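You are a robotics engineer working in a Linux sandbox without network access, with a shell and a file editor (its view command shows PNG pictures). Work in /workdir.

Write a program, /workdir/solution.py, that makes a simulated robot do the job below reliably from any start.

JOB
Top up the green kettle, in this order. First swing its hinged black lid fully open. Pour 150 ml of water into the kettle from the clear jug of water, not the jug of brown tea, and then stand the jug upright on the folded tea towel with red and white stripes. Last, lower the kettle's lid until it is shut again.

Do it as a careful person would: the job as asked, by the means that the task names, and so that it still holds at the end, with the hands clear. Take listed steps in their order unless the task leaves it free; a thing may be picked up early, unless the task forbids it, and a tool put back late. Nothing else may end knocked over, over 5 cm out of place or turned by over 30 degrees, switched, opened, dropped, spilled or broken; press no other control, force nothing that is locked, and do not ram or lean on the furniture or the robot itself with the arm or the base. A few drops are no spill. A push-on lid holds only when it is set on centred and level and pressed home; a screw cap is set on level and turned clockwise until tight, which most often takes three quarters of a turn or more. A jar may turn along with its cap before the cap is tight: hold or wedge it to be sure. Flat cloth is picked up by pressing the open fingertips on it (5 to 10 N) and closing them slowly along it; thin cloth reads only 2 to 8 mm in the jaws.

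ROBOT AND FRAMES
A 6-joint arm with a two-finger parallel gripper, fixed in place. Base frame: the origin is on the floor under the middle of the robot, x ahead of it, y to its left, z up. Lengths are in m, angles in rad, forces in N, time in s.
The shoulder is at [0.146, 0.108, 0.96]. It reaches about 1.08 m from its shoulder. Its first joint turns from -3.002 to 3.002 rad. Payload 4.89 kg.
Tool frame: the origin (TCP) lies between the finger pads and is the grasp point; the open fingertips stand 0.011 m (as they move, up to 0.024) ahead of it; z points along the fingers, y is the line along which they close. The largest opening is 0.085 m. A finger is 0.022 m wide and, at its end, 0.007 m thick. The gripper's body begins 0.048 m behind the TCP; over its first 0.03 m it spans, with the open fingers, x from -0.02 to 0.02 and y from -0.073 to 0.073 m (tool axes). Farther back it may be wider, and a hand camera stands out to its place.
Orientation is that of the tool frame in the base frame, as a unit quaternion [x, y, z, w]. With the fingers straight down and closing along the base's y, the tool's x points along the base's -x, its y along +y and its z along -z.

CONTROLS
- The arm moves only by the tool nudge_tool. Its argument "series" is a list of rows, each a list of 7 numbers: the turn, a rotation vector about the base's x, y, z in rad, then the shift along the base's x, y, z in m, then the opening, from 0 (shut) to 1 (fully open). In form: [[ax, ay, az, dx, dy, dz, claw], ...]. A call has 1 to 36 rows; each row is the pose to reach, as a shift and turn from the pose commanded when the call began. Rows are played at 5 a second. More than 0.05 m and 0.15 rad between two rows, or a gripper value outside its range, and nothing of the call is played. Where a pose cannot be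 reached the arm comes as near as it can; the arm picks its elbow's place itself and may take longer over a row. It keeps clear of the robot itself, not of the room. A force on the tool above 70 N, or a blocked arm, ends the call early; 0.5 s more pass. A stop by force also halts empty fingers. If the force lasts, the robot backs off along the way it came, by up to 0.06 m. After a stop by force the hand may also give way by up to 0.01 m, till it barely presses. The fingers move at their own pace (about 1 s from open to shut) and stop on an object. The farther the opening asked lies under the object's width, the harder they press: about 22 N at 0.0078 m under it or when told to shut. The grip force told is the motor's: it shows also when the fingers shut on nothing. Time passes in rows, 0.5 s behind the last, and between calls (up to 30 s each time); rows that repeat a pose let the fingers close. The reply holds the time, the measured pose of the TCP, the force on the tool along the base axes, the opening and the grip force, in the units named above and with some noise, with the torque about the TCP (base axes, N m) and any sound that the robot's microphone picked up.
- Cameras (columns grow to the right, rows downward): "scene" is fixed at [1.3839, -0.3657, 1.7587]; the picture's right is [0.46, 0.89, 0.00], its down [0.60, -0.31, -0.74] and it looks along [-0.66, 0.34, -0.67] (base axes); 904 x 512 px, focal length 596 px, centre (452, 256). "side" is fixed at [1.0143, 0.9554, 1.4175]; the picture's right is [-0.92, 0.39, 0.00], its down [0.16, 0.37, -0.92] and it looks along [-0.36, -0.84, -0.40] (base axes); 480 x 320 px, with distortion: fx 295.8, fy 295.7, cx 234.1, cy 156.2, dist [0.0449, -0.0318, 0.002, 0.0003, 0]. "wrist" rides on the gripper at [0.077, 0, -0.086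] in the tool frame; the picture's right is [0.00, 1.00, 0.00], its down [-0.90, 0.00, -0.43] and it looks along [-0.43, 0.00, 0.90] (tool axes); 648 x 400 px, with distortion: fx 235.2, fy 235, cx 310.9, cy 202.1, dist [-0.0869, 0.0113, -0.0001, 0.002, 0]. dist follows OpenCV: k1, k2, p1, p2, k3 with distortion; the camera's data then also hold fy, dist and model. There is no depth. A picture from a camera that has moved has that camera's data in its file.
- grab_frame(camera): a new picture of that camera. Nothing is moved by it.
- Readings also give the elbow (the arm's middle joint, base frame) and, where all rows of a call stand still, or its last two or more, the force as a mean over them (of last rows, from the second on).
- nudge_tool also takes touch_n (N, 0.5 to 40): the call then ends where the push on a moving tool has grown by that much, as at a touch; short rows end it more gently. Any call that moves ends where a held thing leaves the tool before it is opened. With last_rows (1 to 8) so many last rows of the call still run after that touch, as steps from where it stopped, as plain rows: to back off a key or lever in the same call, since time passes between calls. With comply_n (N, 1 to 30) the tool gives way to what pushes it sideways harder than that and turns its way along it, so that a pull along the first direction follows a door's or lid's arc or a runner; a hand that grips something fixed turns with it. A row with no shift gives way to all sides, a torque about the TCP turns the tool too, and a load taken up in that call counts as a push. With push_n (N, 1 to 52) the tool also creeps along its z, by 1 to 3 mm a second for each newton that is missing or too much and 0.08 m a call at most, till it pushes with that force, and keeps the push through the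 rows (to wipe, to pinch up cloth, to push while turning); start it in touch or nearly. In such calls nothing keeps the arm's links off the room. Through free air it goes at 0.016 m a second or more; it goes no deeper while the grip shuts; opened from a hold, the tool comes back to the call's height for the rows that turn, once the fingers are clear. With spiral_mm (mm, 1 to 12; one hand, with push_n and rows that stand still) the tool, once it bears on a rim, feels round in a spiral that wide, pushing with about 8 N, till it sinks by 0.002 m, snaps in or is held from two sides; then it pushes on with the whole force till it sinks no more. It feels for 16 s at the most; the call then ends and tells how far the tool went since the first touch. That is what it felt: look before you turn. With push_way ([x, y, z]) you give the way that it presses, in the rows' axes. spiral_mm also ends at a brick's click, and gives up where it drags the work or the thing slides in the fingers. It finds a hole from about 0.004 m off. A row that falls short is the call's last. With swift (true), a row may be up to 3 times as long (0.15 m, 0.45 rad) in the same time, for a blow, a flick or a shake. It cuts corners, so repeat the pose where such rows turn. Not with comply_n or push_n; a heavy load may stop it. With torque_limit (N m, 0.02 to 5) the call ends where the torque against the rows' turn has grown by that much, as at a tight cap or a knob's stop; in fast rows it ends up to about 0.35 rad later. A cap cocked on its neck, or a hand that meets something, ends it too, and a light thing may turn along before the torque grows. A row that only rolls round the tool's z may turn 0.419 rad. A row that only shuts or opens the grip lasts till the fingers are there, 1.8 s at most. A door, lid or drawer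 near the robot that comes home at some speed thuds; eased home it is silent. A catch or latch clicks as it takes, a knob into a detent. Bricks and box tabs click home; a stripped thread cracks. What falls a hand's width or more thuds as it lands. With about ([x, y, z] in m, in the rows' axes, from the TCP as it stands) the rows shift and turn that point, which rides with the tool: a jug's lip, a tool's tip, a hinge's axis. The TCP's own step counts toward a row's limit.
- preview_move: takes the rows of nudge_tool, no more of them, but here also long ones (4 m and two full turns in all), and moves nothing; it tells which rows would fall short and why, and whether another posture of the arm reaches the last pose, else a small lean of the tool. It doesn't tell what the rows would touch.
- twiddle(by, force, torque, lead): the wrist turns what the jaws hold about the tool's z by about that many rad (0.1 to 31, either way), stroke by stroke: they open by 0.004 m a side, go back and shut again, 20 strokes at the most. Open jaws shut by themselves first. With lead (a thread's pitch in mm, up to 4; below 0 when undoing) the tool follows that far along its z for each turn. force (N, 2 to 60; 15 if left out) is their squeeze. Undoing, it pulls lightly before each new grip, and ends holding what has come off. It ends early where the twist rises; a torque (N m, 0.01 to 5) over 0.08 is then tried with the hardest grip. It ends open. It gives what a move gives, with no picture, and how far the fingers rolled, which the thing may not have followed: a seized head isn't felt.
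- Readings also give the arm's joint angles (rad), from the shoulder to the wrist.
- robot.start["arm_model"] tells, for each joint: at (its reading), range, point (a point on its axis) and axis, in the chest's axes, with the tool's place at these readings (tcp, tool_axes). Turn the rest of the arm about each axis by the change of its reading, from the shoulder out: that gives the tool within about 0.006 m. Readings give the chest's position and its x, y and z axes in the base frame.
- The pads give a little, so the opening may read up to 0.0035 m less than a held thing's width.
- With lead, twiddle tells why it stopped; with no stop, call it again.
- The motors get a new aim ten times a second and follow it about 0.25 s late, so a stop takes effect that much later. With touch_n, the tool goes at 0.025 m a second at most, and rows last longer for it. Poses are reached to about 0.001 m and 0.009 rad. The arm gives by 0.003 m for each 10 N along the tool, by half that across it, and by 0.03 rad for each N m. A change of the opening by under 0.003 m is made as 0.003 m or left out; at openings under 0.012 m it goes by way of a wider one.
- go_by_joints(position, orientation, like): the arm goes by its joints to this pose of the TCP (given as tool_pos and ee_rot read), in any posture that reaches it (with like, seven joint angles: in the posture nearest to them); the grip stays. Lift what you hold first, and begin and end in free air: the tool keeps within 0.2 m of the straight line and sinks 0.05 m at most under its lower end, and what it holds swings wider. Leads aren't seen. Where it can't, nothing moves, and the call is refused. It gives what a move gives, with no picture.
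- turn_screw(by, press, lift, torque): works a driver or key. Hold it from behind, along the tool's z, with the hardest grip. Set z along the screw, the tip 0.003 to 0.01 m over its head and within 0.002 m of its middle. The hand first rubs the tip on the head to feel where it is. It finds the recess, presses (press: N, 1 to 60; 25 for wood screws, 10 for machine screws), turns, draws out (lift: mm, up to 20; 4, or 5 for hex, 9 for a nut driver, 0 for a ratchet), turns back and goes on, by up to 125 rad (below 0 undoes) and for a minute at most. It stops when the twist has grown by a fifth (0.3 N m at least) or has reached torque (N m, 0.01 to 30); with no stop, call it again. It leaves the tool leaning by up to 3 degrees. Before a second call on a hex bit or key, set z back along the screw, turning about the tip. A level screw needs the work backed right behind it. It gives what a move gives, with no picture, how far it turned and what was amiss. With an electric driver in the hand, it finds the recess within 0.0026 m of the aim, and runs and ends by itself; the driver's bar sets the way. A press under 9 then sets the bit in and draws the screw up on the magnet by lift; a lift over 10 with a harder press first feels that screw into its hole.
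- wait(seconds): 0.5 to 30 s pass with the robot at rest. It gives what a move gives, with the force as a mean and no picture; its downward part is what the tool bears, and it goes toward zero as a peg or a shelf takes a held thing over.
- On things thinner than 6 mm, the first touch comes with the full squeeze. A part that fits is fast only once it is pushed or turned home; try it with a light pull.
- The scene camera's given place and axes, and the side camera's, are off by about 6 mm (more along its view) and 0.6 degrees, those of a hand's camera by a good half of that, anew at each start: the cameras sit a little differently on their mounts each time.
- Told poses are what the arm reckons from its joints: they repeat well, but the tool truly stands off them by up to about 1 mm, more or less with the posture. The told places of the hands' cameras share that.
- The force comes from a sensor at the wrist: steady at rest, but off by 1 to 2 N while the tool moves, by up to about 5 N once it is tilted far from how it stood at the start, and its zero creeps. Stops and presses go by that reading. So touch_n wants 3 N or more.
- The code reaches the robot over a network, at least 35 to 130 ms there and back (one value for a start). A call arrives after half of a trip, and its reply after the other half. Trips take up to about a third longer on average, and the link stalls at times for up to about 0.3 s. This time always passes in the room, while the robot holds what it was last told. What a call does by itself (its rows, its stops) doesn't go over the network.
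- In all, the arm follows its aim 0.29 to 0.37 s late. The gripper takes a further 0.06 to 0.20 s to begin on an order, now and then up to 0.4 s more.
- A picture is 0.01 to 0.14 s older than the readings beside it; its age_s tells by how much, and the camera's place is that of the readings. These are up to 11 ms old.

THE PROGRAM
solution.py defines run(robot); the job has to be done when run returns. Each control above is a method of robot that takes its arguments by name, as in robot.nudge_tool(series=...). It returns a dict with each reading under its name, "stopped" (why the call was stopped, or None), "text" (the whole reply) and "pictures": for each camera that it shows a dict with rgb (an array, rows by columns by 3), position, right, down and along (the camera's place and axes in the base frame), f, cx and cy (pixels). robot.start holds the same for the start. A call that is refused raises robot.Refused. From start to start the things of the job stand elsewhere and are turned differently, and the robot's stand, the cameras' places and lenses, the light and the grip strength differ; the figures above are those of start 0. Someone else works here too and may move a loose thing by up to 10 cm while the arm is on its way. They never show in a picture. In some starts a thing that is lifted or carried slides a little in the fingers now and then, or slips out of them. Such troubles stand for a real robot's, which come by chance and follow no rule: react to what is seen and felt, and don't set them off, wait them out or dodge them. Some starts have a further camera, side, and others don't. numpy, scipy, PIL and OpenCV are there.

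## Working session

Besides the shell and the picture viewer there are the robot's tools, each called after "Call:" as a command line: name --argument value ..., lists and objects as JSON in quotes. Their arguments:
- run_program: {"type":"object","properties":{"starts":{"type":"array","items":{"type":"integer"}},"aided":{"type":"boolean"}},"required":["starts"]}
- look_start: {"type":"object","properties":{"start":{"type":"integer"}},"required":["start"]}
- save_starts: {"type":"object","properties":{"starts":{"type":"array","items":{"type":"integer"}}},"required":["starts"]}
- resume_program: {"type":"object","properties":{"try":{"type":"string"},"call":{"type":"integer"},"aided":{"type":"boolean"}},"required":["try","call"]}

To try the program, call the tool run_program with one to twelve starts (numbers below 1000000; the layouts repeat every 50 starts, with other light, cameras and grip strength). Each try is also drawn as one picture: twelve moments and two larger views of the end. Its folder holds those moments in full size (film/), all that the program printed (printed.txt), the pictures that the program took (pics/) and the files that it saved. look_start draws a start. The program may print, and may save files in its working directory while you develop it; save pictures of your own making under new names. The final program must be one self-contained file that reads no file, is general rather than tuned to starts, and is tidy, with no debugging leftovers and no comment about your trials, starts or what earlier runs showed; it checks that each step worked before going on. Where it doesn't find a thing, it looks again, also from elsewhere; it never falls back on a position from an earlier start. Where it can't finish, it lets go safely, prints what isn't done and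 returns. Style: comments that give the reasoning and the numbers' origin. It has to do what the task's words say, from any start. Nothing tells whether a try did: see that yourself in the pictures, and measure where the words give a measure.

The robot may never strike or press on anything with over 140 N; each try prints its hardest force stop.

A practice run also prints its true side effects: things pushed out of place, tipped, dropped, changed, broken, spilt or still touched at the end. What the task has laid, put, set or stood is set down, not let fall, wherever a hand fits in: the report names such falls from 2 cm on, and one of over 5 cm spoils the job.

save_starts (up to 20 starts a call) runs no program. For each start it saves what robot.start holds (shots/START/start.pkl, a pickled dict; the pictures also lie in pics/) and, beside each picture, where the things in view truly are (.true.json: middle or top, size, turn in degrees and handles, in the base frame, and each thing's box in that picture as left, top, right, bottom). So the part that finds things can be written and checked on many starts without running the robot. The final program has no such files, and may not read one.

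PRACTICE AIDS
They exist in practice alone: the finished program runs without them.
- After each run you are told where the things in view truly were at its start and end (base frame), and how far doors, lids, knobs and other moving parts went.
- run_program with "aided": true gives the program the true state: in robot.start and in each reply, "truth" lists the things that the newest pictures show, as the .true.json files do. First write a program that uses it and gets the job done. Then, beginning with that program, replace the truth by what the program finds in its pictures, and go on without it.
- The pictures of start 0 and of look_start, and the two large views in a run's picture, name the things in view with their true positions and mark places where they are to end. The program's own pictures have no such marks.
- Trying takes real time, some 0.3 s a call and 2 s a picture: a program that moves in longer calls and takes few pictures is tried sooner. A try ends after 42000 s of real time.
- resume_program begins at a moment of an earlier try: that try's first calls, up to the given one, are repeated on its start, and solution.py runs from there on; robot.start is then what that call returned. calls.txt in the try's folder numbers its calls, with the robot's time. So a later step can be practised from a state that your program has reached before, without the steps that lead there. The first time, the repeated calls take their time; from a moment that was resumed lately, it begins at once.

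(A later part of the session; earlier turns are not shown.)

View /workdir/v/a.png

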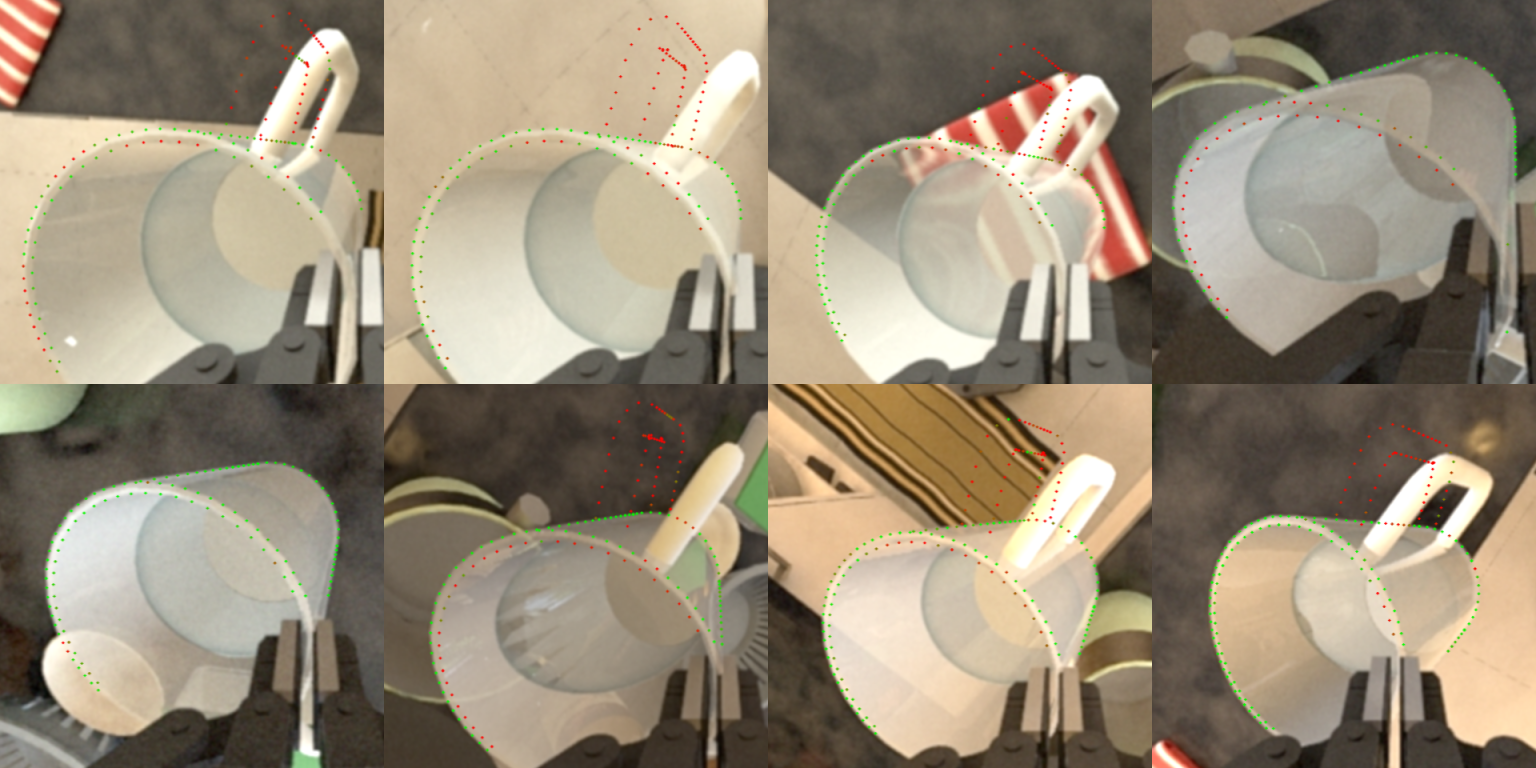

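```bash
cd /workdir && cat mk.sh && wc -l src/* && cat src/p0_head.py src/p1_things.py src/p2_water.py
```

```text
#!/bin/bash
# mk.sh dry|wet|final [extra dev files]
cd /workdir; m=$1; shift
if [ $m = final ]; then cat src/p*.py > solution.py; else
(cat src/p*.py dev/devhook.py dev/trace.py; [ $m = dry ] && echo DRY=True || echo DRY=False; for f in "$@"; do cat $f; done) > solution.py; fi
python -c "import ast,sys; ast.parse(open('/workdir/solution.py').read())" && python -c "import sys; sys.path.insert(0,'/workdir'); import solution" && wc -l solution.py
  127 src/p0_head.py
  146 src/p1_things.py
   51 src/p2_water.py
  216 src/p3_vision.py
  138 src/p4_find.py
  193 src/p5_arm.py
  301 src/p6_plan.py
  354 src/p7_job.py
 1526 total
"""Top up the green kettle: open its lid, pour in 150 ml, stand the jug on the towel, shut the lid.

The kettle and the jug are located by fitting their outlines to the camera pictures. The jug is
wider than the jaws and swivels in a pinch on its round handle, so it is held by its wall, at the
rim, and poured over the opposite side. The wrist's force reading wanders by as much as 150 ml
weigh, so the amount is measured from the water line in the jug.

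Poses are 4 x 4 matrices in the base frame; lengths are in m, angles in rad and volumes in ml.
"""
import itertools
from dataclasses import dataclass, replace

import cv2
import numpy as np
from scipy.ndimage import maximum_filter
from scipy.optimize import brentq
from scipy.spatial.transform import Rotation

DEG = np.pi / 180
AMOUNT = 150.0
COUNTER = 0.87      # height of the worktop; the fits may correct it by a few mm
X, Y, Z = np.eye(3)


class Setback(Exception):
    """A step did not work out. Its caller looks again and retries, or gives up."""


# ---------------------------------------------------------------------------------------------
# Geometry. Everything here also works on stacks of vectors and poses.
# ---------------------------------------------------------------------------------------------

def length(v):
    return np.linalg.norm(v, axis=-1)


def unit(v):
    return v / np.maximum(length(v), 1e-12)[..., None]


def vector(x, y, z):
    return np.stack(np.broadcast_arrays(x, y, z), -1).astype(float)


def heading(angle):
    return vector(np.cos(angle), np.sin(angle), 0)


def azimuth(v):
    return np.arctan2(v[..., 1], v[..., 0])


def wrap(angle):
    return (angle + np.pi) % (2 * np.pi) - np.pi


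def make_pose(axes, origin):
    axes, origin = np.asarray(axes), np.asarray(origin)
    pose = np.zeros(np.broadcast_shapes(axes.shape[:-2], origin.shape[:-1]) + (4, 4))
    pose[..., :3, :3], pose[..., :3, 3], pose[..., 3, 3] = axes, origin, 1
    return pose


def shift(v):
    return make_pose(np.eye(3), v)


def turn(axis, angle=1.0):
    rotvec = np.asarray(angle, float)[..., None] * axis
    axes = Rotation.from_rotvec(rotvec.reshape(-1, 3)).as_matrix()
    return make_pose(axes.reshape(rotvec.shape + (3,)), np.zeros(3))


def place(pose):
    return pose[..., :3, 3]


def moved(pose, by, rotvec=np.zeros(3)):
    """The pose shifted along, and turned in place about, the base's axes."""
    return make_pose((turn(rotvec) @ pose)[..., :3, :3], place(pose) + by)


def turn_between(a, b):
    return Rotation.from_matrix(b[..., :3, :3] @ np.swapaxes(a[..., :3, :3], -1, -2)).as_rotvec()


def apply(pose, points):
    """Points (n x 3) given in a frame, or in each of a stack of frames, as base-frame points."""
    return np.asarray(points) @ np.swapaxes(pose[..., :3, :3], -1, -2) + place(pose)[..., None, :]


def local(pose, points):
    return (points - place(pose)) @ pose[:3, :3]


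def tilt_of(pose):
    return np.arccos(np.clip(pose[..., 2, 2], -1, 1))


def levelled(pose):
    """The pose turned in place, by the shortest way, until its z is up."""
    return moved(pose, 0, unit(np.cross(pose[..., :3, 2], Z)) * tilt_of(pose)[..., None])


def ring(radius, height, count):
    return radius * heading(np.arange(count) * 2 * np.pi / count) + height * Z


def along(corners, count):
    """Evenly spaced points on a polyline."""
    corners = np.asarray(corners, float)
    run = np.r_[0, np.cumsum(length(np.diff(corners, axis=0)))]
    return np.stack([np.interp(np.linspace(0, run[-1], count), run, c) for c in corners.T], -1)


def cylinder_gap(points, radius, bottom, top):
    """Signed distance of points from an upright solid of revolution."""
    out = length(points[..., :2]) - radius
    over = np.maximum(points[..., 2] - top, bottom - points[..., 2])
    return np.where((out > 0) & (over > 0), np.hypot(out, over), np.maximum(out, over))


def box_gap(points, low, high):
    over = np.maximum(points - high, low - points)
    return length(np.maximum(over, 0)) + np.minimum(over.max(-1), 0)


# ---------------------------------------------------------------------------------------------
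# The things. Their sizes are measured from close pictures. A thing's frame has its origin under
# its axis and x toward its handle.
# ---------------------------------------------------------------------------------------------

# What a piece of outline looks like: any step in colour, a step with the bright side inward,
# or a thin bright line.
STEP, BRIGHT_INSIDE, LINE = range(3)


@dataclass
class Edge:
    """A piece of outline. `inside` is a point, or one for each point, on its inner side."""
    name: str
    points: np.ndarray
    inside: np.ndarray
    look: int = STEP


def tube_edges(name, spine, radius, eye, look=STEP):
    across = radius * unit(np.cross(np.gradient(spine, axis=0), spine - eye))
    return [Edge(name, spine + side * across, spine, look) for side in (1, -1)]


def flank_edges(heights, radii, eye):
    """The two lines along which the sight grazes a slightly tapered upright body."""
    apparent = np.polyval(np.polyfit(heights, radii, 1), eye[2])
    spread = np.arccos(np.clip(apparent / max(length(eye[:2]), 1e-6), -1, 1))
    spine = heights[:, None] * Z
    return [Edge('flank', spine + radii[:, None] * heading(azimuth(eye) + side * spread), spine)
            for side in (1, -1)]


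@dataclass(frozen=True)
class Kettle:
    pose: np.ndarray
    state: float = 0.0          # the lid's angle

    RADIUS, MOUTH_RADIUS = 0.066, 0.063
    HEIGHT, BAND = 0.195, 0.135                     # the steel band begins at BAND
    HINGE, OPEN = np.array([0.063, 0, 0.200]), 95 * DEG
    LID_RADIUS, LID_UNDER, LID_TOP = 0.062, -0.003, 0.002       # from the hinge, as is BAR
    BAR = np.array([-0.083, 0, 0.028])              # the middle of the lid's loop handle
    LOOP = BAR + along([(0, -0.022, -0.019), (0, -0.022, -0.0045), (0, -0.0175, 0),
                        (0, 0.0175, 0), (0, 0.022, -0.0045), (0, 0.022, -0.019)], 22)
    HANDLE = along([(0.071, 0, 0.178), (0.091, 0, 0.176), (0.102, 0, 0.170), (0.1065, 0, 0.157),
                    (0.1065, 0, 0.085), (0.102, 0, 0.073), (0.091, 0, 0.067), (0.072, 0, 0.062)], 28)

    @classmethod
    def radius(cls, height):
        return np.interp(height, [cls.BAND, cls.HEIGHT], [cls.RADIUS, cls.MOUTH_RADIUS])

    def lid_frame(self, angle=None):
        """The lid's frame (origin on the hinge) in the kettle's."""
        return shift(self.HINGE) @ turn(Y, self.state if angle is None else angle)

    def edges(self, eye):
        lid = self.lid_frame()
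        disc = lid @ shift(-self.HINGE[0] * X)
        face = self.LID_TOP - 0.0008 if local(lid, eye)[2] > 0 else self.LID_UNDER + 0.0008
        spout = shift([-0.078, 0, 0.193]) @ turn(Y, -47 * DEG)
        heights = np.linspace(0.015, 0.185, 16)
        return [Edge('mouth', ring(0.0623, self.HEIGHT, 72), self.HEIGHT * Z, LINE),
                Edge('band', ring(0.0658, self.BAND, 60), ring(0.0658, 0, 60), BRIGHT_INSIDE),
                Edge('foot', ring(self.RADIUS, 0.003, 48), ring(self.RADIUS, 0.1, 48), BRIGHT_INSIDE),
                Edge('lid', apply(disc, ring(self.LID_RADIUS, face, 60)), place(disc)),
                Edge('spout', apply(spout, ring(0.0105, 0, 14)), place(spout)),
                *flank_edges(heights, self.radius(heights), eye),
                *tube_edges('loop', apply(lid, self.LOOP), 0.004, eye),
                *tube_edges('handle', self.HANDLE, 0.0086, eye)]

    def solid_gap(self, points):
        on_lid = local(self.lid_frame(), points) + self.HINGE[0] * X
        return np.minimum(cylinder_gap(points, self.radius(points[..., 2]), 0, self.HEIGHT),
                          cylinder_gap(on_lid, self.LID_RADIUS, self.LID_UNDER, self.LID_TOP))

    def hides(self, points, eye):
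        steps = np.arange(0.008, 0.16, 0.003)[:, None, None]
        return (self.solid_gap(points + steps * unit(eye - points)) < -0.0008).any(0)

    def gap(self, points):
        """Distance of base-frame points from the kettle, and from the corner behind it on the
        right, where things as tall as it, such as the kitchen roll, are kept."""
        offsets = points - place(self.pose)
        corner = np.maximum(box_gap(offsets, (0.09, -0.5, 0), (0.5, 0.03, 0.2)),
                            0.13 - length(offsets[..., :2]))
        points = local(self.pose, points)
        points[..., 1] = abs(points[..., 1])
        on_loop = local(self.lid_frame(), points) - self.BAR
        bar = box_gap(on_loop, (-0.004, -0.026, -0.004), (0.004, 0.026, 0.004))
        legs = box_gap(on_loop, (-0.004, 0.018, -0.026), (0.004, 0.026, 0))
        handle = box_gap(points, (0, -0.009, 0.05), (0.115, 0.009, 0.186))
        spout = length(points - [-0.075, 0, 0.190]) - 0.012
        return np.minimum.reduce([self.solid_gap(points), bar, legs, handle, spout, corner])


@dataclass(frozen=True)
class Jug:
    pose: np.ndarray
    state: float = 0.065        # height at which the water's surface crosses the jug's axis

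    HEIGHT, FLOOR, WALL = 0.130, 0.004, 0.003
    FOOT_RADIUS, RIM_RADIUS = 0.0428, 0.0519
    HANDLE = along([(0.054, 0, 0.1146), (0.076, 0, 0.112), (0.084, 0, 0.108), (0.087, 0, 0.0995),
                    (0.087, 0, 0.050), (0.084, 0, 0.042), (0.076, 0, 0.038), (0.051, 0, 0.033)], 28)

    @classmethod
    def radius(cls, height):
        return cls.FOOT_RADIUS + (cls.RIM_RADIUS - cls.FOOT_RADIUS) * height / cls.HEIGHT

    def edges(self, eye):
        heights = np.linspace(0.008, 0.122, 16)
        return [Edge('rim', ring(self.RIM_RADIUS, self.HEIGHT, 80), self.HEIGHT * Z, BRIGHT_INSIDE),
                Edge('inner rim', ring(0.0487, self.HEIGHT, 60), ring(0.06, self.HEIGHT, 60),
                     BRIGHT_INSIDE),
                Edge('foot', ring(self.FOOT_RADIUS, 0.0005, 48), ring(self.FOOT_RADIUS, 0.1, 48)),
                *flank_edges(heights, self.radius(heights), eye),
                *tube_edges('handle', self.HANDLE, 0.0051, eye, BRIGHT_INSIDE)]

    def water_lines(self, levels):
        """Where level surfaces that cross the axis at these heights meet the tapered wall."""
        around, up, levels = ring(1, 0, 90), self.pose[2, :3], levels[:, None, None]
        rise = -(around @ up)[:, None] / up[2]
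        taper = (self.RIM_RADIUS - self.FOOT_RADIUS) / self.HEIGHT
        reach = (self.radius(levels) - self.WALL) / (1 - taper * rise)
        return reach * (around + rise * Z) + levels * Z

    def body_gap(self, points):
        radius = self.radius(np.clip(points[..., 2], 0, self.HEIGHT))
        return cylinder_gap(points, radius, 0, self.HEIGHT)

    def hides(self, points, eye):
        """The milky wall hides the far side's outline."""
        steps = np.arange(0.008, 0.12, 0.008)[:, None, None]
        return (self.body_gap(points + steps * unit(eye - points)) < -0.0003).any(0)

    def gap(self, points):
        points = local(self.pose, points)
        handle = box_gap(points, (0, -0.005, 0.028), (0.092, 0.005, 0.12))
        return np.minimum(self.body_gap(points), handle)


def standing(x, y, yaw=0.0):
    return shift([x, y, COUNTER]) @ turn(Z, yaw)


# ---------------------------------------------------------------------------------------------
# The water in the jug
# ---------------------------------------------------------------------------------------------

POISE = 14 * DEG    # a pour begins and ends this far short of the tilt at which water runs out
FLOW = 0.0095       # see outflow


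def volume(level, tilt=0.0):
    """What the tilted jug holds below a surface that crosses its axis at this height."""
    heights, layer = np.linspace(Jug.FLOOR, Jug.HEIGHT, 250, endpoint=False, retstep=True)
    radii = Jug.radius(heights + layer / 2) - Jug.WALL
    chord = np.clip((level - heights - layer / 2) / (radii * max(np.tan(tilt), 0.02)), -1, 1)
    return 1e6 * layer * (radii ** 2 * (np.arccos(-chord) + chord * np.sqrt(1 - chord ** 2))).sum()


def capacity(tilt):
    return volume(Jug.HEIGHT - (Jug.RIM_RADIUS - Jug.WALL) * np.tan(tilt), tilt)


def brim_tilt(water):
    """The tilt at which this much water stands at the lip."""
    return brentq(lambda tilt: capacity(tilt) - np.clip(water, 5, 750), 0, 89.5 * DEG)


def pour_tilts(water, peak):
    """The tilts of a pour, one for each row of 0.2 s. It is brisk, since a trickle clings to the
    jug's wall and runs down beside the kettle."""
    brim = brim_tilt(water)
    lead = brim - POISE * np.array([1, 0.86, 0.68, 0.46, 0.21])
    rise = brim + (peak - brim) * np.array([0.07, 0.38, 0.68, 0.9])
    fall = brim + (peak - brim) * np.array([0.65, 0.25])
    return np.r_[lead, rise, np.full(7, peak), fall, lead[::-1]]


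def outflow(water, tilts):
    """What runs out. As over a round weir, the flow goes with the square of what stands above
    the lip. The factor, and the 10 ml that the lip holds back, are fitted to measured pours."""
    left, step = water, 0.025
    times = np.arange(len(tilts)) * 0.2
    for holds in np.interp(np.arange(0, times[-1], step), times, [capacity(t) for t in tilts]):
        left -= step * FLOW * max(left - holds - 10, 0) ** 2
    return water - left


def peak_tilt(water, amount):
    brim = brim_tilt(water)
    peaks = np.linspace(brim, min(brim + 25 * DEG, 88 * DEG), 26)
    return np.interp(amount, [outflow(water, pour_tilts(water, p)) for p in peaks], peaks)
```

```bash
cd /workdir && cat src/p3_vision.py src/p4_find.py
```

```text
# ---------------------------------------------------------------------------------------------
# Pictures, and fitting a thing's outline to them
# ---------------------------------------------------------------------------------------------

# Weights for View.hue. Grey has the same GREEN under the room's warm and cool lights.
GREEN, RED, WARM = (-1.6, 2.6, -1), (1, -1, 0), (1, 0, -1)


class View:
    """One picture. `mount` is the correction to the camera's told pose, in its own frame."""

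    def __init__(self, picture, opening=None, mount=np.zeros(6)):
        self.picture, self.mount, self.on_wrist = picture, mount, opening is not None
        axes = np.column_stack([picture[k] for k in ('right', 'down', 'along')])
        self.told = make_pose(Rotation.from_matrix(axes).as_matrix(), picture['position'])
        rgb = np.asarray(picture['rgb'], np.float32)
        # Exposure differs between cameras, so the brightest twentieth is scaled to one.
        self.rgb = cv2.GaussianBlur(rgb, (0, 0), 0.7) / max(np.percentile(rgb.mean(2), 95), 1)
        self.rgb = self.rgb.astype(np.float32)
        self.free = np.zeros(rgb.shape[:2], np.float32)
        self.free[4:-4, 4:-4] = 1
        if self.on_wrist:
            self.mask_fingers(opening)

    def hue(self, weights, blur=1.2):
        """A weighted sum of log red, green and blue, less that of the picture's bright parts."""
        value = np.log(cv2.GaussianBlur(self.rgb, (0, 0), blur) + 0.02) @ np.float32(weights)
        return value - np.median(value[self.rgb.mean(2) > 0.4])

    def mask_fingers(self, opening):
        """Blank out the hand. The corners are read off pictures of the shut and the open hand,
        as columns from the middle and rows."""
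        shut = [(-3, 212), (22, 212), (26, 224), (40, 224), (52, 272), (110, 260), (310, 392),
                (310, 400), (0, 400), (0, 335), (-3, 335), (-3, 300)]
        wide = [(78, 226), (104, 226), (116, 248), (126, 256), (156, 280), (212, 286), (292, 392),
                (292, 400), (0, 400), (0, 335), (92, 340), (72, 262)]
        corners = np.array(shut) + (np.array(wide) - shut) * np.clip(opening / 0.085, 0, 1)
        for side in (1, -1):
            outline = corners * [side, 1] + [self.picture['cx'], self.picture['cy'] - 202]
            cv2.fillPoly(self.free, [np.round(outline).astype(np.int32)], 0)

    def mask(self, points):
        """Blank out the convex hull of these points."""
        pixels = np.clip(self.project(points), -2000, 2000).astype(np.int32)
        cv2.fillConvexPoly(self.free, cv2.convexHull(pixels), 0)

    def camera(self, change=0):
        mount = self.mount + change
        return self.told @ moved(np.eye(4), mount[:3], mount[3:])

    def project(self, points, change=0):
        picture, points = self.picture, local(self.camera(change), points)
        # Beyond these bounds a point is far outside the picture, where the lens model folds back.
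        depth = np.maximum(points[..., 2], np.maximum(length(points[..., :2]) / 2.2, 1e-6))
        x, y = points[..., 0] / depth, points[..., 1] / depth
        k1, k2, p1, p2, k3 = picture.get('dist', np.zeros(5))
        r2 = np.minimum(x * x + y * y, 2.2 * (picture['cx'] / picture['f']) ** 2)
        radial = 1 + r2 * (k1 + r2 * (k2 + r2 * k3))
        u = x * radial + 2 * p1 * x * y + p2 * (r2 + 2 * x * x)
        v = y * radial + 2 * p2 * x * y + p1 * (r2 + 2 * y * y)
        return np.stack([picture['cx'] - 0.5 + picture['f'] * u,
                         picture['cy'] - 0.5 + picture.get('fy', picture['f']) * v], -1)


def sample(image, pixels):
    """Interpolated values of an image at an array of pixels; zero outside of it."""
    flat = pixels.reshape(-1, 2).astype(np.float32)
    padded = np.resize(flat, (len(flat) // 1024 + 1, 1024, 2))      # remap limits a map's sides
    values = cv2.remap(image, padded, None, cv2.INTER_LINEAR).reshape((-1,) + image.shape[2:])
    return values[:len(flat)].reshape(pixels.shape[:-1] + image.shape[2:])


def outline_pixels(thing, view, change=0):
    edges = thing.edges(local(thing.pose, place(view.camera())))
    return view.project(apply(thing.pose, np.concatenate([e.points for e in edges])), change)


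class Match:
    """The picture's edges that lie within `reach` pixels across a thing's expected outline."""

    FAINT = 0.018       # a step of this share of white is about twice the grain

    def __init__(self, thing, view, reach, parts=None):
        eye = local(thing.pose, place(view.camera()))
        edges = thing.edges(eye)
        points = np.concatenate([e.points for e in edges])
        sizes = [len(e.points) for e in edges]
        names = np.repeat([e.name for e in edges], sizes)
        ahead = np.concatenate([e.points + 0.1 * np.gradient(e.points, axis=0) for e in edges])
        inner = np.concatenate([e.points + 0.05 * (e.inside - e.points) for e in edges])
        pixels, ahead, inner = view.project(apply(thing.pose, np.stack([points, ahead, inner])))
        used = sample(view.free, pixels) > 0.99
        if parts:
            used &= np.isin(names, parts)
        used[used] = ~thing.hides(points[used], eye)
        self.used, self.names, self.points, self.pixels = used, names[used], points[used], pixels[used]
        tangents = unit(ahead - pixels)[used]
        normals = tangents[:, ::-1] * [1, -1]
        outward = np.where((normals * (pixels - inner)[used]).sum(1) < 0, -1, 1)
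        self.normals = normals * outward[:, None]
        looks = np.repeat([e.look for e in edges], sizes)[used]
        self.offsets, self.strengths = self.find_edges(view, tangents, looks, reach)

    def find_edges(self, view, tangents, looks, reach):
        across = np.arange(-reach - 3, reach + 3.1, 0.5)
        lines = self.pixels[:, None] + across[:, None] * self.normals[:, None]
        beside = np.array([-2, -0.7, 0.7, 2])[:, None, None, None] * tangents[:, None]
        colour = sample(view.rgb, lines + beside).mean(0)       # the mean tames the grain
        step = colour[:, 3:-7] - colour[:, 7:-3]
        middle = colour[:, 5:-5]
        line = np.minimum(middle - colour[:, :-10], middle - colour[:, 10:])[..., 1]
        response = np.choose(looks[:, None], [length(step) / 3 ** 0.5, step.mean(-1), line / 2])
        before, here, after = response[:, :-2], response[:, 1:-1], response[:, 2:]
        peak = (here > before) & (here >= after) & (here > 0)
        peak &= sample(view.free, lines[:, 6:-6]) > 0.99
        between = 0.25 * (after - before) / np.maximum(2 * here - before - after, 1e-9)
        return (across[6:-6] + np.where(peak, between, 0),
                peak * here ** 2 / (here ** 2 + self.FAINT ** 2))

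    def votes(self, spread, expected=0.0):
        away = self.offsets - np.asarray(expected)[..., None]
        return self.strengths * np.exp(-0.5 * (away / spread) ** 2)

    def hits(self, spread=1.2):
        """For each outline point, from 0 to 1, how well the picture bears it out."""
        return self.votes(spread).max(1)


def support(thing, views, parts=None, spread=1.2):
    """The mean of the hits, and the number of outline points in sight."""
    hits = np.concatenate([Match(thing, v, 2.5 * spread, parts).hits(spread) for v in views])
    return hits.sum() / max(len(hits), 1), len(hits)


def nudged(thing, change):
    return replace(thing, pose=moved(thing.pose, change[:3], change[3:6]),
                   state=thing.state + change[6])


def fit(thing, views, play, reaches=(8, 4, 3), parts=None, mount_play=(0,) * 6):
    """Move a thing until its outline lies on the pictures' edges.

    `play` is the expected error of its shift (3), turn (3) and state, and `mount_play` that of
    the wrist camera's mount, which is then corrected in the views. Zero holds a value fixed.
    """
    play = np.r_[play, mount_play]
    free = np.flatnonzero(play)
    total = np.zeros(13)
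    for reach in reaches:
        matches = [Match(thing, view, reach, parts) for view in views]
        slopes = []
        for view, match in zip(views, matches):
            moves = [outline_pixels(nudged(thing, probe), view, probe[7:])[match.used]
                     for probe in 1e-5 * np.eye(13)[free]]
            slopes.append(((moves - match.pixels) * match.normals).sum(-1).T / 1e-5)
        change = np.zeros(13)
        # Each point is drawn to the edges near it, while "near" narrows to a pixel.
        for spread in np.geomspace(reach / 1.7, max(reach / 6, 0.7), 8):
            stiffness = np.diag(play[free] ** -2.0)
            pull = -stiffness @ total[free]
            for match, slope in zip(matches, slopes):
                votes = match.votes(spread, slope @ change[free])
                votes /= (votes.sum(1, keepdims=True) + 0.3) * (2 * spread) ** 2
                stiffness = stiffness + slope.T @ (slope * votes.sum(1, keepdims=True))
                pull = pull + slope.T @ (votes * match.offsets).sum(1)
            change[free] = np.linalg.solve(stiffness, pull)
        thing, total = nudged(thing, change), total + change
        for view in views:
            view.mount = view.mount + change[7:]
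    return thing


def fit_in_hand(jug, view, pinch):
    """The jug as it hangs from this point of its wall, where it may have slid down or swivelled,
    and how well the picture bears that out. The clear jug has too many edges for `fit` to find
    the right ones from afar, so many slips are tried at random, and again around the best."""
    parts = ('rim', 'flank', 'foot')
    pivot = moved(jug.pose, pinch - place(jug.pose)) @ turn(Z, azimuth(local(jug.pose, pinch)))
    match, random = Match(jug, view, 1, parts), np.random.default_rng(0)
    scatter = np.array([0.001, 0.003, 0.008, 0.1, 0.07, 0.08])
    slips = np.array([[0, 0, -0.008, 0, 0, 0]])
    for scale, width in [(1, 5), (0.45, 4), (0.25, 3), (0.12, 2)]:
        slips = np.resize(slips, (2500, 6)) + scale * scatter * random.normal(size=(2500, 6))
        poses = pivot @ turn(slips[:, 3:]) @ shift(slips[:, :3]) @ np.linalg.inv(pivot) @ jug.pose
        pixels = view.project(apply(poses, match.points))
        step = length(sample(view.rgb, pixels + width * match.normals)
                      - sample(view.rgb, pixels - width * match.normals))
        score = np.where(sample(view.free, pixels) > 0.99, step / (step + 0.06), 0.4).mean(1)
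        best = np.argsort(-score)[:100]
        slips = slips[best]
    fits = [fit(replace(jug, pose=pose), [view], [0.003] * 3 + [0.03] * 3 + [0], (7, 4, 3), parts)
            for pose in [jug.pose, *poses[best[:50:10]]]]
    return max(((fitted, support(fitted, [view], parts)[0]) for fitted in fits), key=lambda f: f[1])


def water_level(jug, view):
    """The water's height on the jug's axis, from the line on the far wall, or None if none shows.
    Water may look brighter or darker than the dry wall, but is always 0.04 to 0.08 greener."""
    levels = np.arange(0.008, 0.12, 0.0004)
    lines, eye = jug.water_lines(levels), local(jug.pose, place(view.camera()))
    in_mouth = lines + (eye - lines) * ((Jug.HEIGHT - lines) / (eye - lines))[..., 2:]
    pixels = view.project(apply(jug.pose, lines))
    tangents = unit(np.roll(pixels, 1, axis=1) - np.roll(pixels, -1, axis=1))
    probes = (pixels + np.array([-3, -2, -1, 1, 2, 3])[:, None, None, None, None]
              * tangents[..., ::-1] * [1, -1] + np.array([-1, 1])[:, None, None, None] * tangents)
    seen = ((length(in_mouth[..., :2]) < Jug.RIM_RADIUS - 0.007)
            & (sample(view.free, probes).min((0, 1)) > 0.99))
    green = sample(view.hue(GREEN, 0.3), probes).mean(1)
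    steps = np.clip(green[:3].mean(0) - green[3:].mean(0), -0.1, 0.1)
    score = (steps * seen).sum(1) / (seen.sum(1) + 8)
    if score.max() < 0.015:
        return None
    weights = np.maximum(score - 0.6 * score.max(), 0) * (abs(levels - levels[score.argmax()]) < 0.008)
    return np.average(levels, weights=weights)


# ---------------------------------------------------------------------------------------------
# Finding the things anywhere on the worktop
# ---------------------------------------------------------------------------------------------

ROUND_PARTS = ('mouth', 'band', 'foot', 'flank', 'rim')
TURNING_PARTS = ('handle', 'spout', 'loop', 'lid', 'mouth')
TOWEL_SIDE, TOWEL_THICKNESS = 0.16, 0.017


def worktop(cell, height=0.0):
    """A grid over the part of the worktop that the arm can reach, and a little more."""
    x, y = np.meshgrid(np.arange(0.4, 1.15, cell), np.arange(-0.75, 0.85, cell), indexing='ij')
    return vector(x, y, COUNTER + height)


def ramp(values, zero, one):
    return np.clip((values - zero) / (one - zero), 0, 1).astype(np.float32)


def patch(radii, angles, heights):
    """Points around an upright axis, in a frame whose x points toward the camera."""
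    r, a, h = (v.ravel() for v in np.meshgrid(radii, np.array(angles) * DEG, heights))
    return r[:, None] * heading(a) + h[:, None] * Z


def kettle_colours(view):
    """Where the picture has the kettle's sage green (about 0.4; leaves and the food box have over
    1), the points that should have it, and those that should not."""
    green = view.hue(GREEN)
    return (ramp(green, 0.15, 0.28) * ramp(green, 0.9, 0.65) * ramp(view.rgb[..., 1], 0.12, 0.22),
            patch([0.066], range(-60, 61, 24), [0.02, 0.055, 0.09, 0.12]),
            np.concatenate([patch([0.08], [-85, 85], [0.03, 0.07, 0.11]),
                            patch([0.08], range(-60, 61, 30), [0]),
                            patch([0.066], range(-60, 61, 20), [0.152])]))


def jug_colours(view):
    """The same for the jug of water, which is pale grey. Tea reddens its wall by about 0.1."""
    pale = (ramp(view.rgb.mean(2), 0.25, 0.5) * ramp(abs(view.hue(GREEN)), 0.25, 0.12)
            * ramp(view.hue(WARM), 0.2, 0.05) * ramp(view.hue(RED), 0.08, 0.03))
    return (pale, np.concatenate([patch([0.037], range(-90, 91, 45), [0.012, 0.05, 0.09]),
                                  ring(0.04, Jug.HEIGHT, 8)]),
            np.concatenate([patch([0.06], [-90, 90], [0.03, 0.06, 0.09]),
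                            patch([0.055], range(-75, 76, 30), [0]),
                            patch([0.064], range(90, 271, 30), [Jug.HEIGHT])]))


def likely_spots(views, colours, count):
    spots = worktop(0.008)
    total, weight = 0, 0.5
    for view in views:
        image, *patches = colours(view)
        frames = shift(spots) @ turn(Z, azimuth(place(view.camera()) - spots))
        means, seen = [], 1 if view.on_wrist else 0.5       # the arm may hide a fixed camera's view
        for points in patches:
            pixels = view.project(apply(frames, points))
            free = sample(view.free, pixels)
            means.append((sample(image, pixels) * free).sum(-1) / (free.sum(-1) + 1e-3))
            seen = seen * free.mean(-1)
        total, weight = total + seen * (means[0] - means[1]), weight + seen
    score = total / weight
    peaks = (score == maximum_filter(score, 7)) & (score > max(0.2, 0.6 * score.max()))
    return spots[peaks][np.argsort(-score[peaks])[:count]]


def oriented(thing, views, trust=0):
    """The thing centred in the views, with the turn and the lid angle that they bear out best.
    It is centred in each view by itself, since the cameras disagree by up to 2 cm. Its present
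    turn has a head start of `trust` outline points."""
    copies = [fit(thing, [v], [0.012, 0.012, 0, 0, 0, 0, 0], (12, 7, 3), ROUND_PARTS) for v in views]

    def score(yaw, state):
        total = trust * (abs(wrap(yaw - azimuth(thing.pose[:3, 0]))) < 7 * DEG)
        for copy, view in zip(copies, views):
            guess = type(thing)(shift(place(copy.pose)) @ turn(Z, yaw), state)
            match = Match(guess, view, 3, TURNING_PARTS)
            # Chance alone gives about 0.35 on the mottled worktop. The mouth's bright rim counts
            # double, or a shut lid's outline, which runs beside it, would explain it as well.
            weights = np.where(match.names == 'mouth', 2, 1) * (1 if view.on_wrist else 0.5)
            total += (match.hits(1.5) - 0.35) @ weights
        return total

    def best_yaw(state):
        return max(np.arange(0, 360, 3) * DEG, key=lambda yaw: score(yaw, state))

    yaw, state = best_yaw(thing.state), thing.state
    if isinstance(thing, Kettle):
        state = max(np.linspace(0, Kettle.OPEN, 49), key=lambda angle: score(yaw, angle))
        if abs(state - thing.state) > 5 * DEG:
            yaw = best_yaw(state)
    weights = [(1 if v.on_wrist else 0.1) * np.prod(support(c, [v], ROUND_PARTS)) ** 2 + 1e-9
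               for c, v in zip(copies, views)]
    spot = np.average([place(c.pose) for c in copies], 0, weights)
    return type(thing)(shift(spot) @ turn(Z, yaw), state)


def find(kind, views, state=0.0):
    """The kettle or the jug of water, to about 1 cm, or None."""
    def score(spot):
        found = []
        for view in views:
            thing = fit(kind(shift(spot)), [view], [0.012, 0.012, 0, 0, 0, 0, 0], parts=ROUND_PARTS)
            share, count = support(thing, [view], ROUND_PARTS)
            found.append((share, min(count, 60) * (1 if view.on_wrist else 0.3)))
        shares, weights = np.array(found).T
        return shares @ weights / (weights.sum() + 2)

    spots = likely_spots(views, kettle_colours if kind is Kettle else jug_colours, 5)
    scores = [score(spot) for spot in spots]
    if max(scores, default=0) < 0.55:
        return None
    return oriented(kind(shift(spots[np.argmax(scores)]), state), views)


def find_towel(views):
    """The middle of the top of the towel with red stripes, or None."""
    cell = 0.004
    spots = worktop(cell, TOWEL_THICKNESS / 2)
    votes, weight = 0, 1e-3
    for view in views:
        pixels = view.project(spots)
        # Brown and orange things are as much redder than green, but have far less blue.
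        red = ramp(view.hue((1, -2, 1), 0.5), 0.25, 0.45) * ramp(view.rgb[..., 0], 0.2, 0.3)
        seen = (sample(view.free, pixels) > 0.99) * (1 if view.on_wrist else 0.15)
        # Closing over 3.6 cm fills in the white stripes.
        cloth = cv2.morphologyEx(sample(red * view.free, pixels), cv2.MORPH_CLOSE,
                                 cv2.getStructuringElement(cv2.MORPH_ELLIPSE, (9, 9)))
        votes, weight = votes + seen * (2 * cloth - 1), weight + seen
    votes = (votes / np.maximum(weight, 0.3)).astype(np.float32)
    grid = cell * vector(*np.meshgrid(np.arange(-31, 32), np.arange(-31, 32), indexing='ij'), 0)
    squares = [ramp(abs(local(turn(Z, yaw * DEG), grid)).max(-1) - TOWEL_SIDE / 2, cell, -cell)
               for yaw in range(0, 90, 4)]
    score = np.max([cv2.filter2D(votes, -1, square / square.sum()) for square in squares], 0)
    if score.max() < 0.3:
        return None
    return spots[score > score.max() - 0.01].mean(0) + TOWEL_THICKNESS / 2 * Z
```

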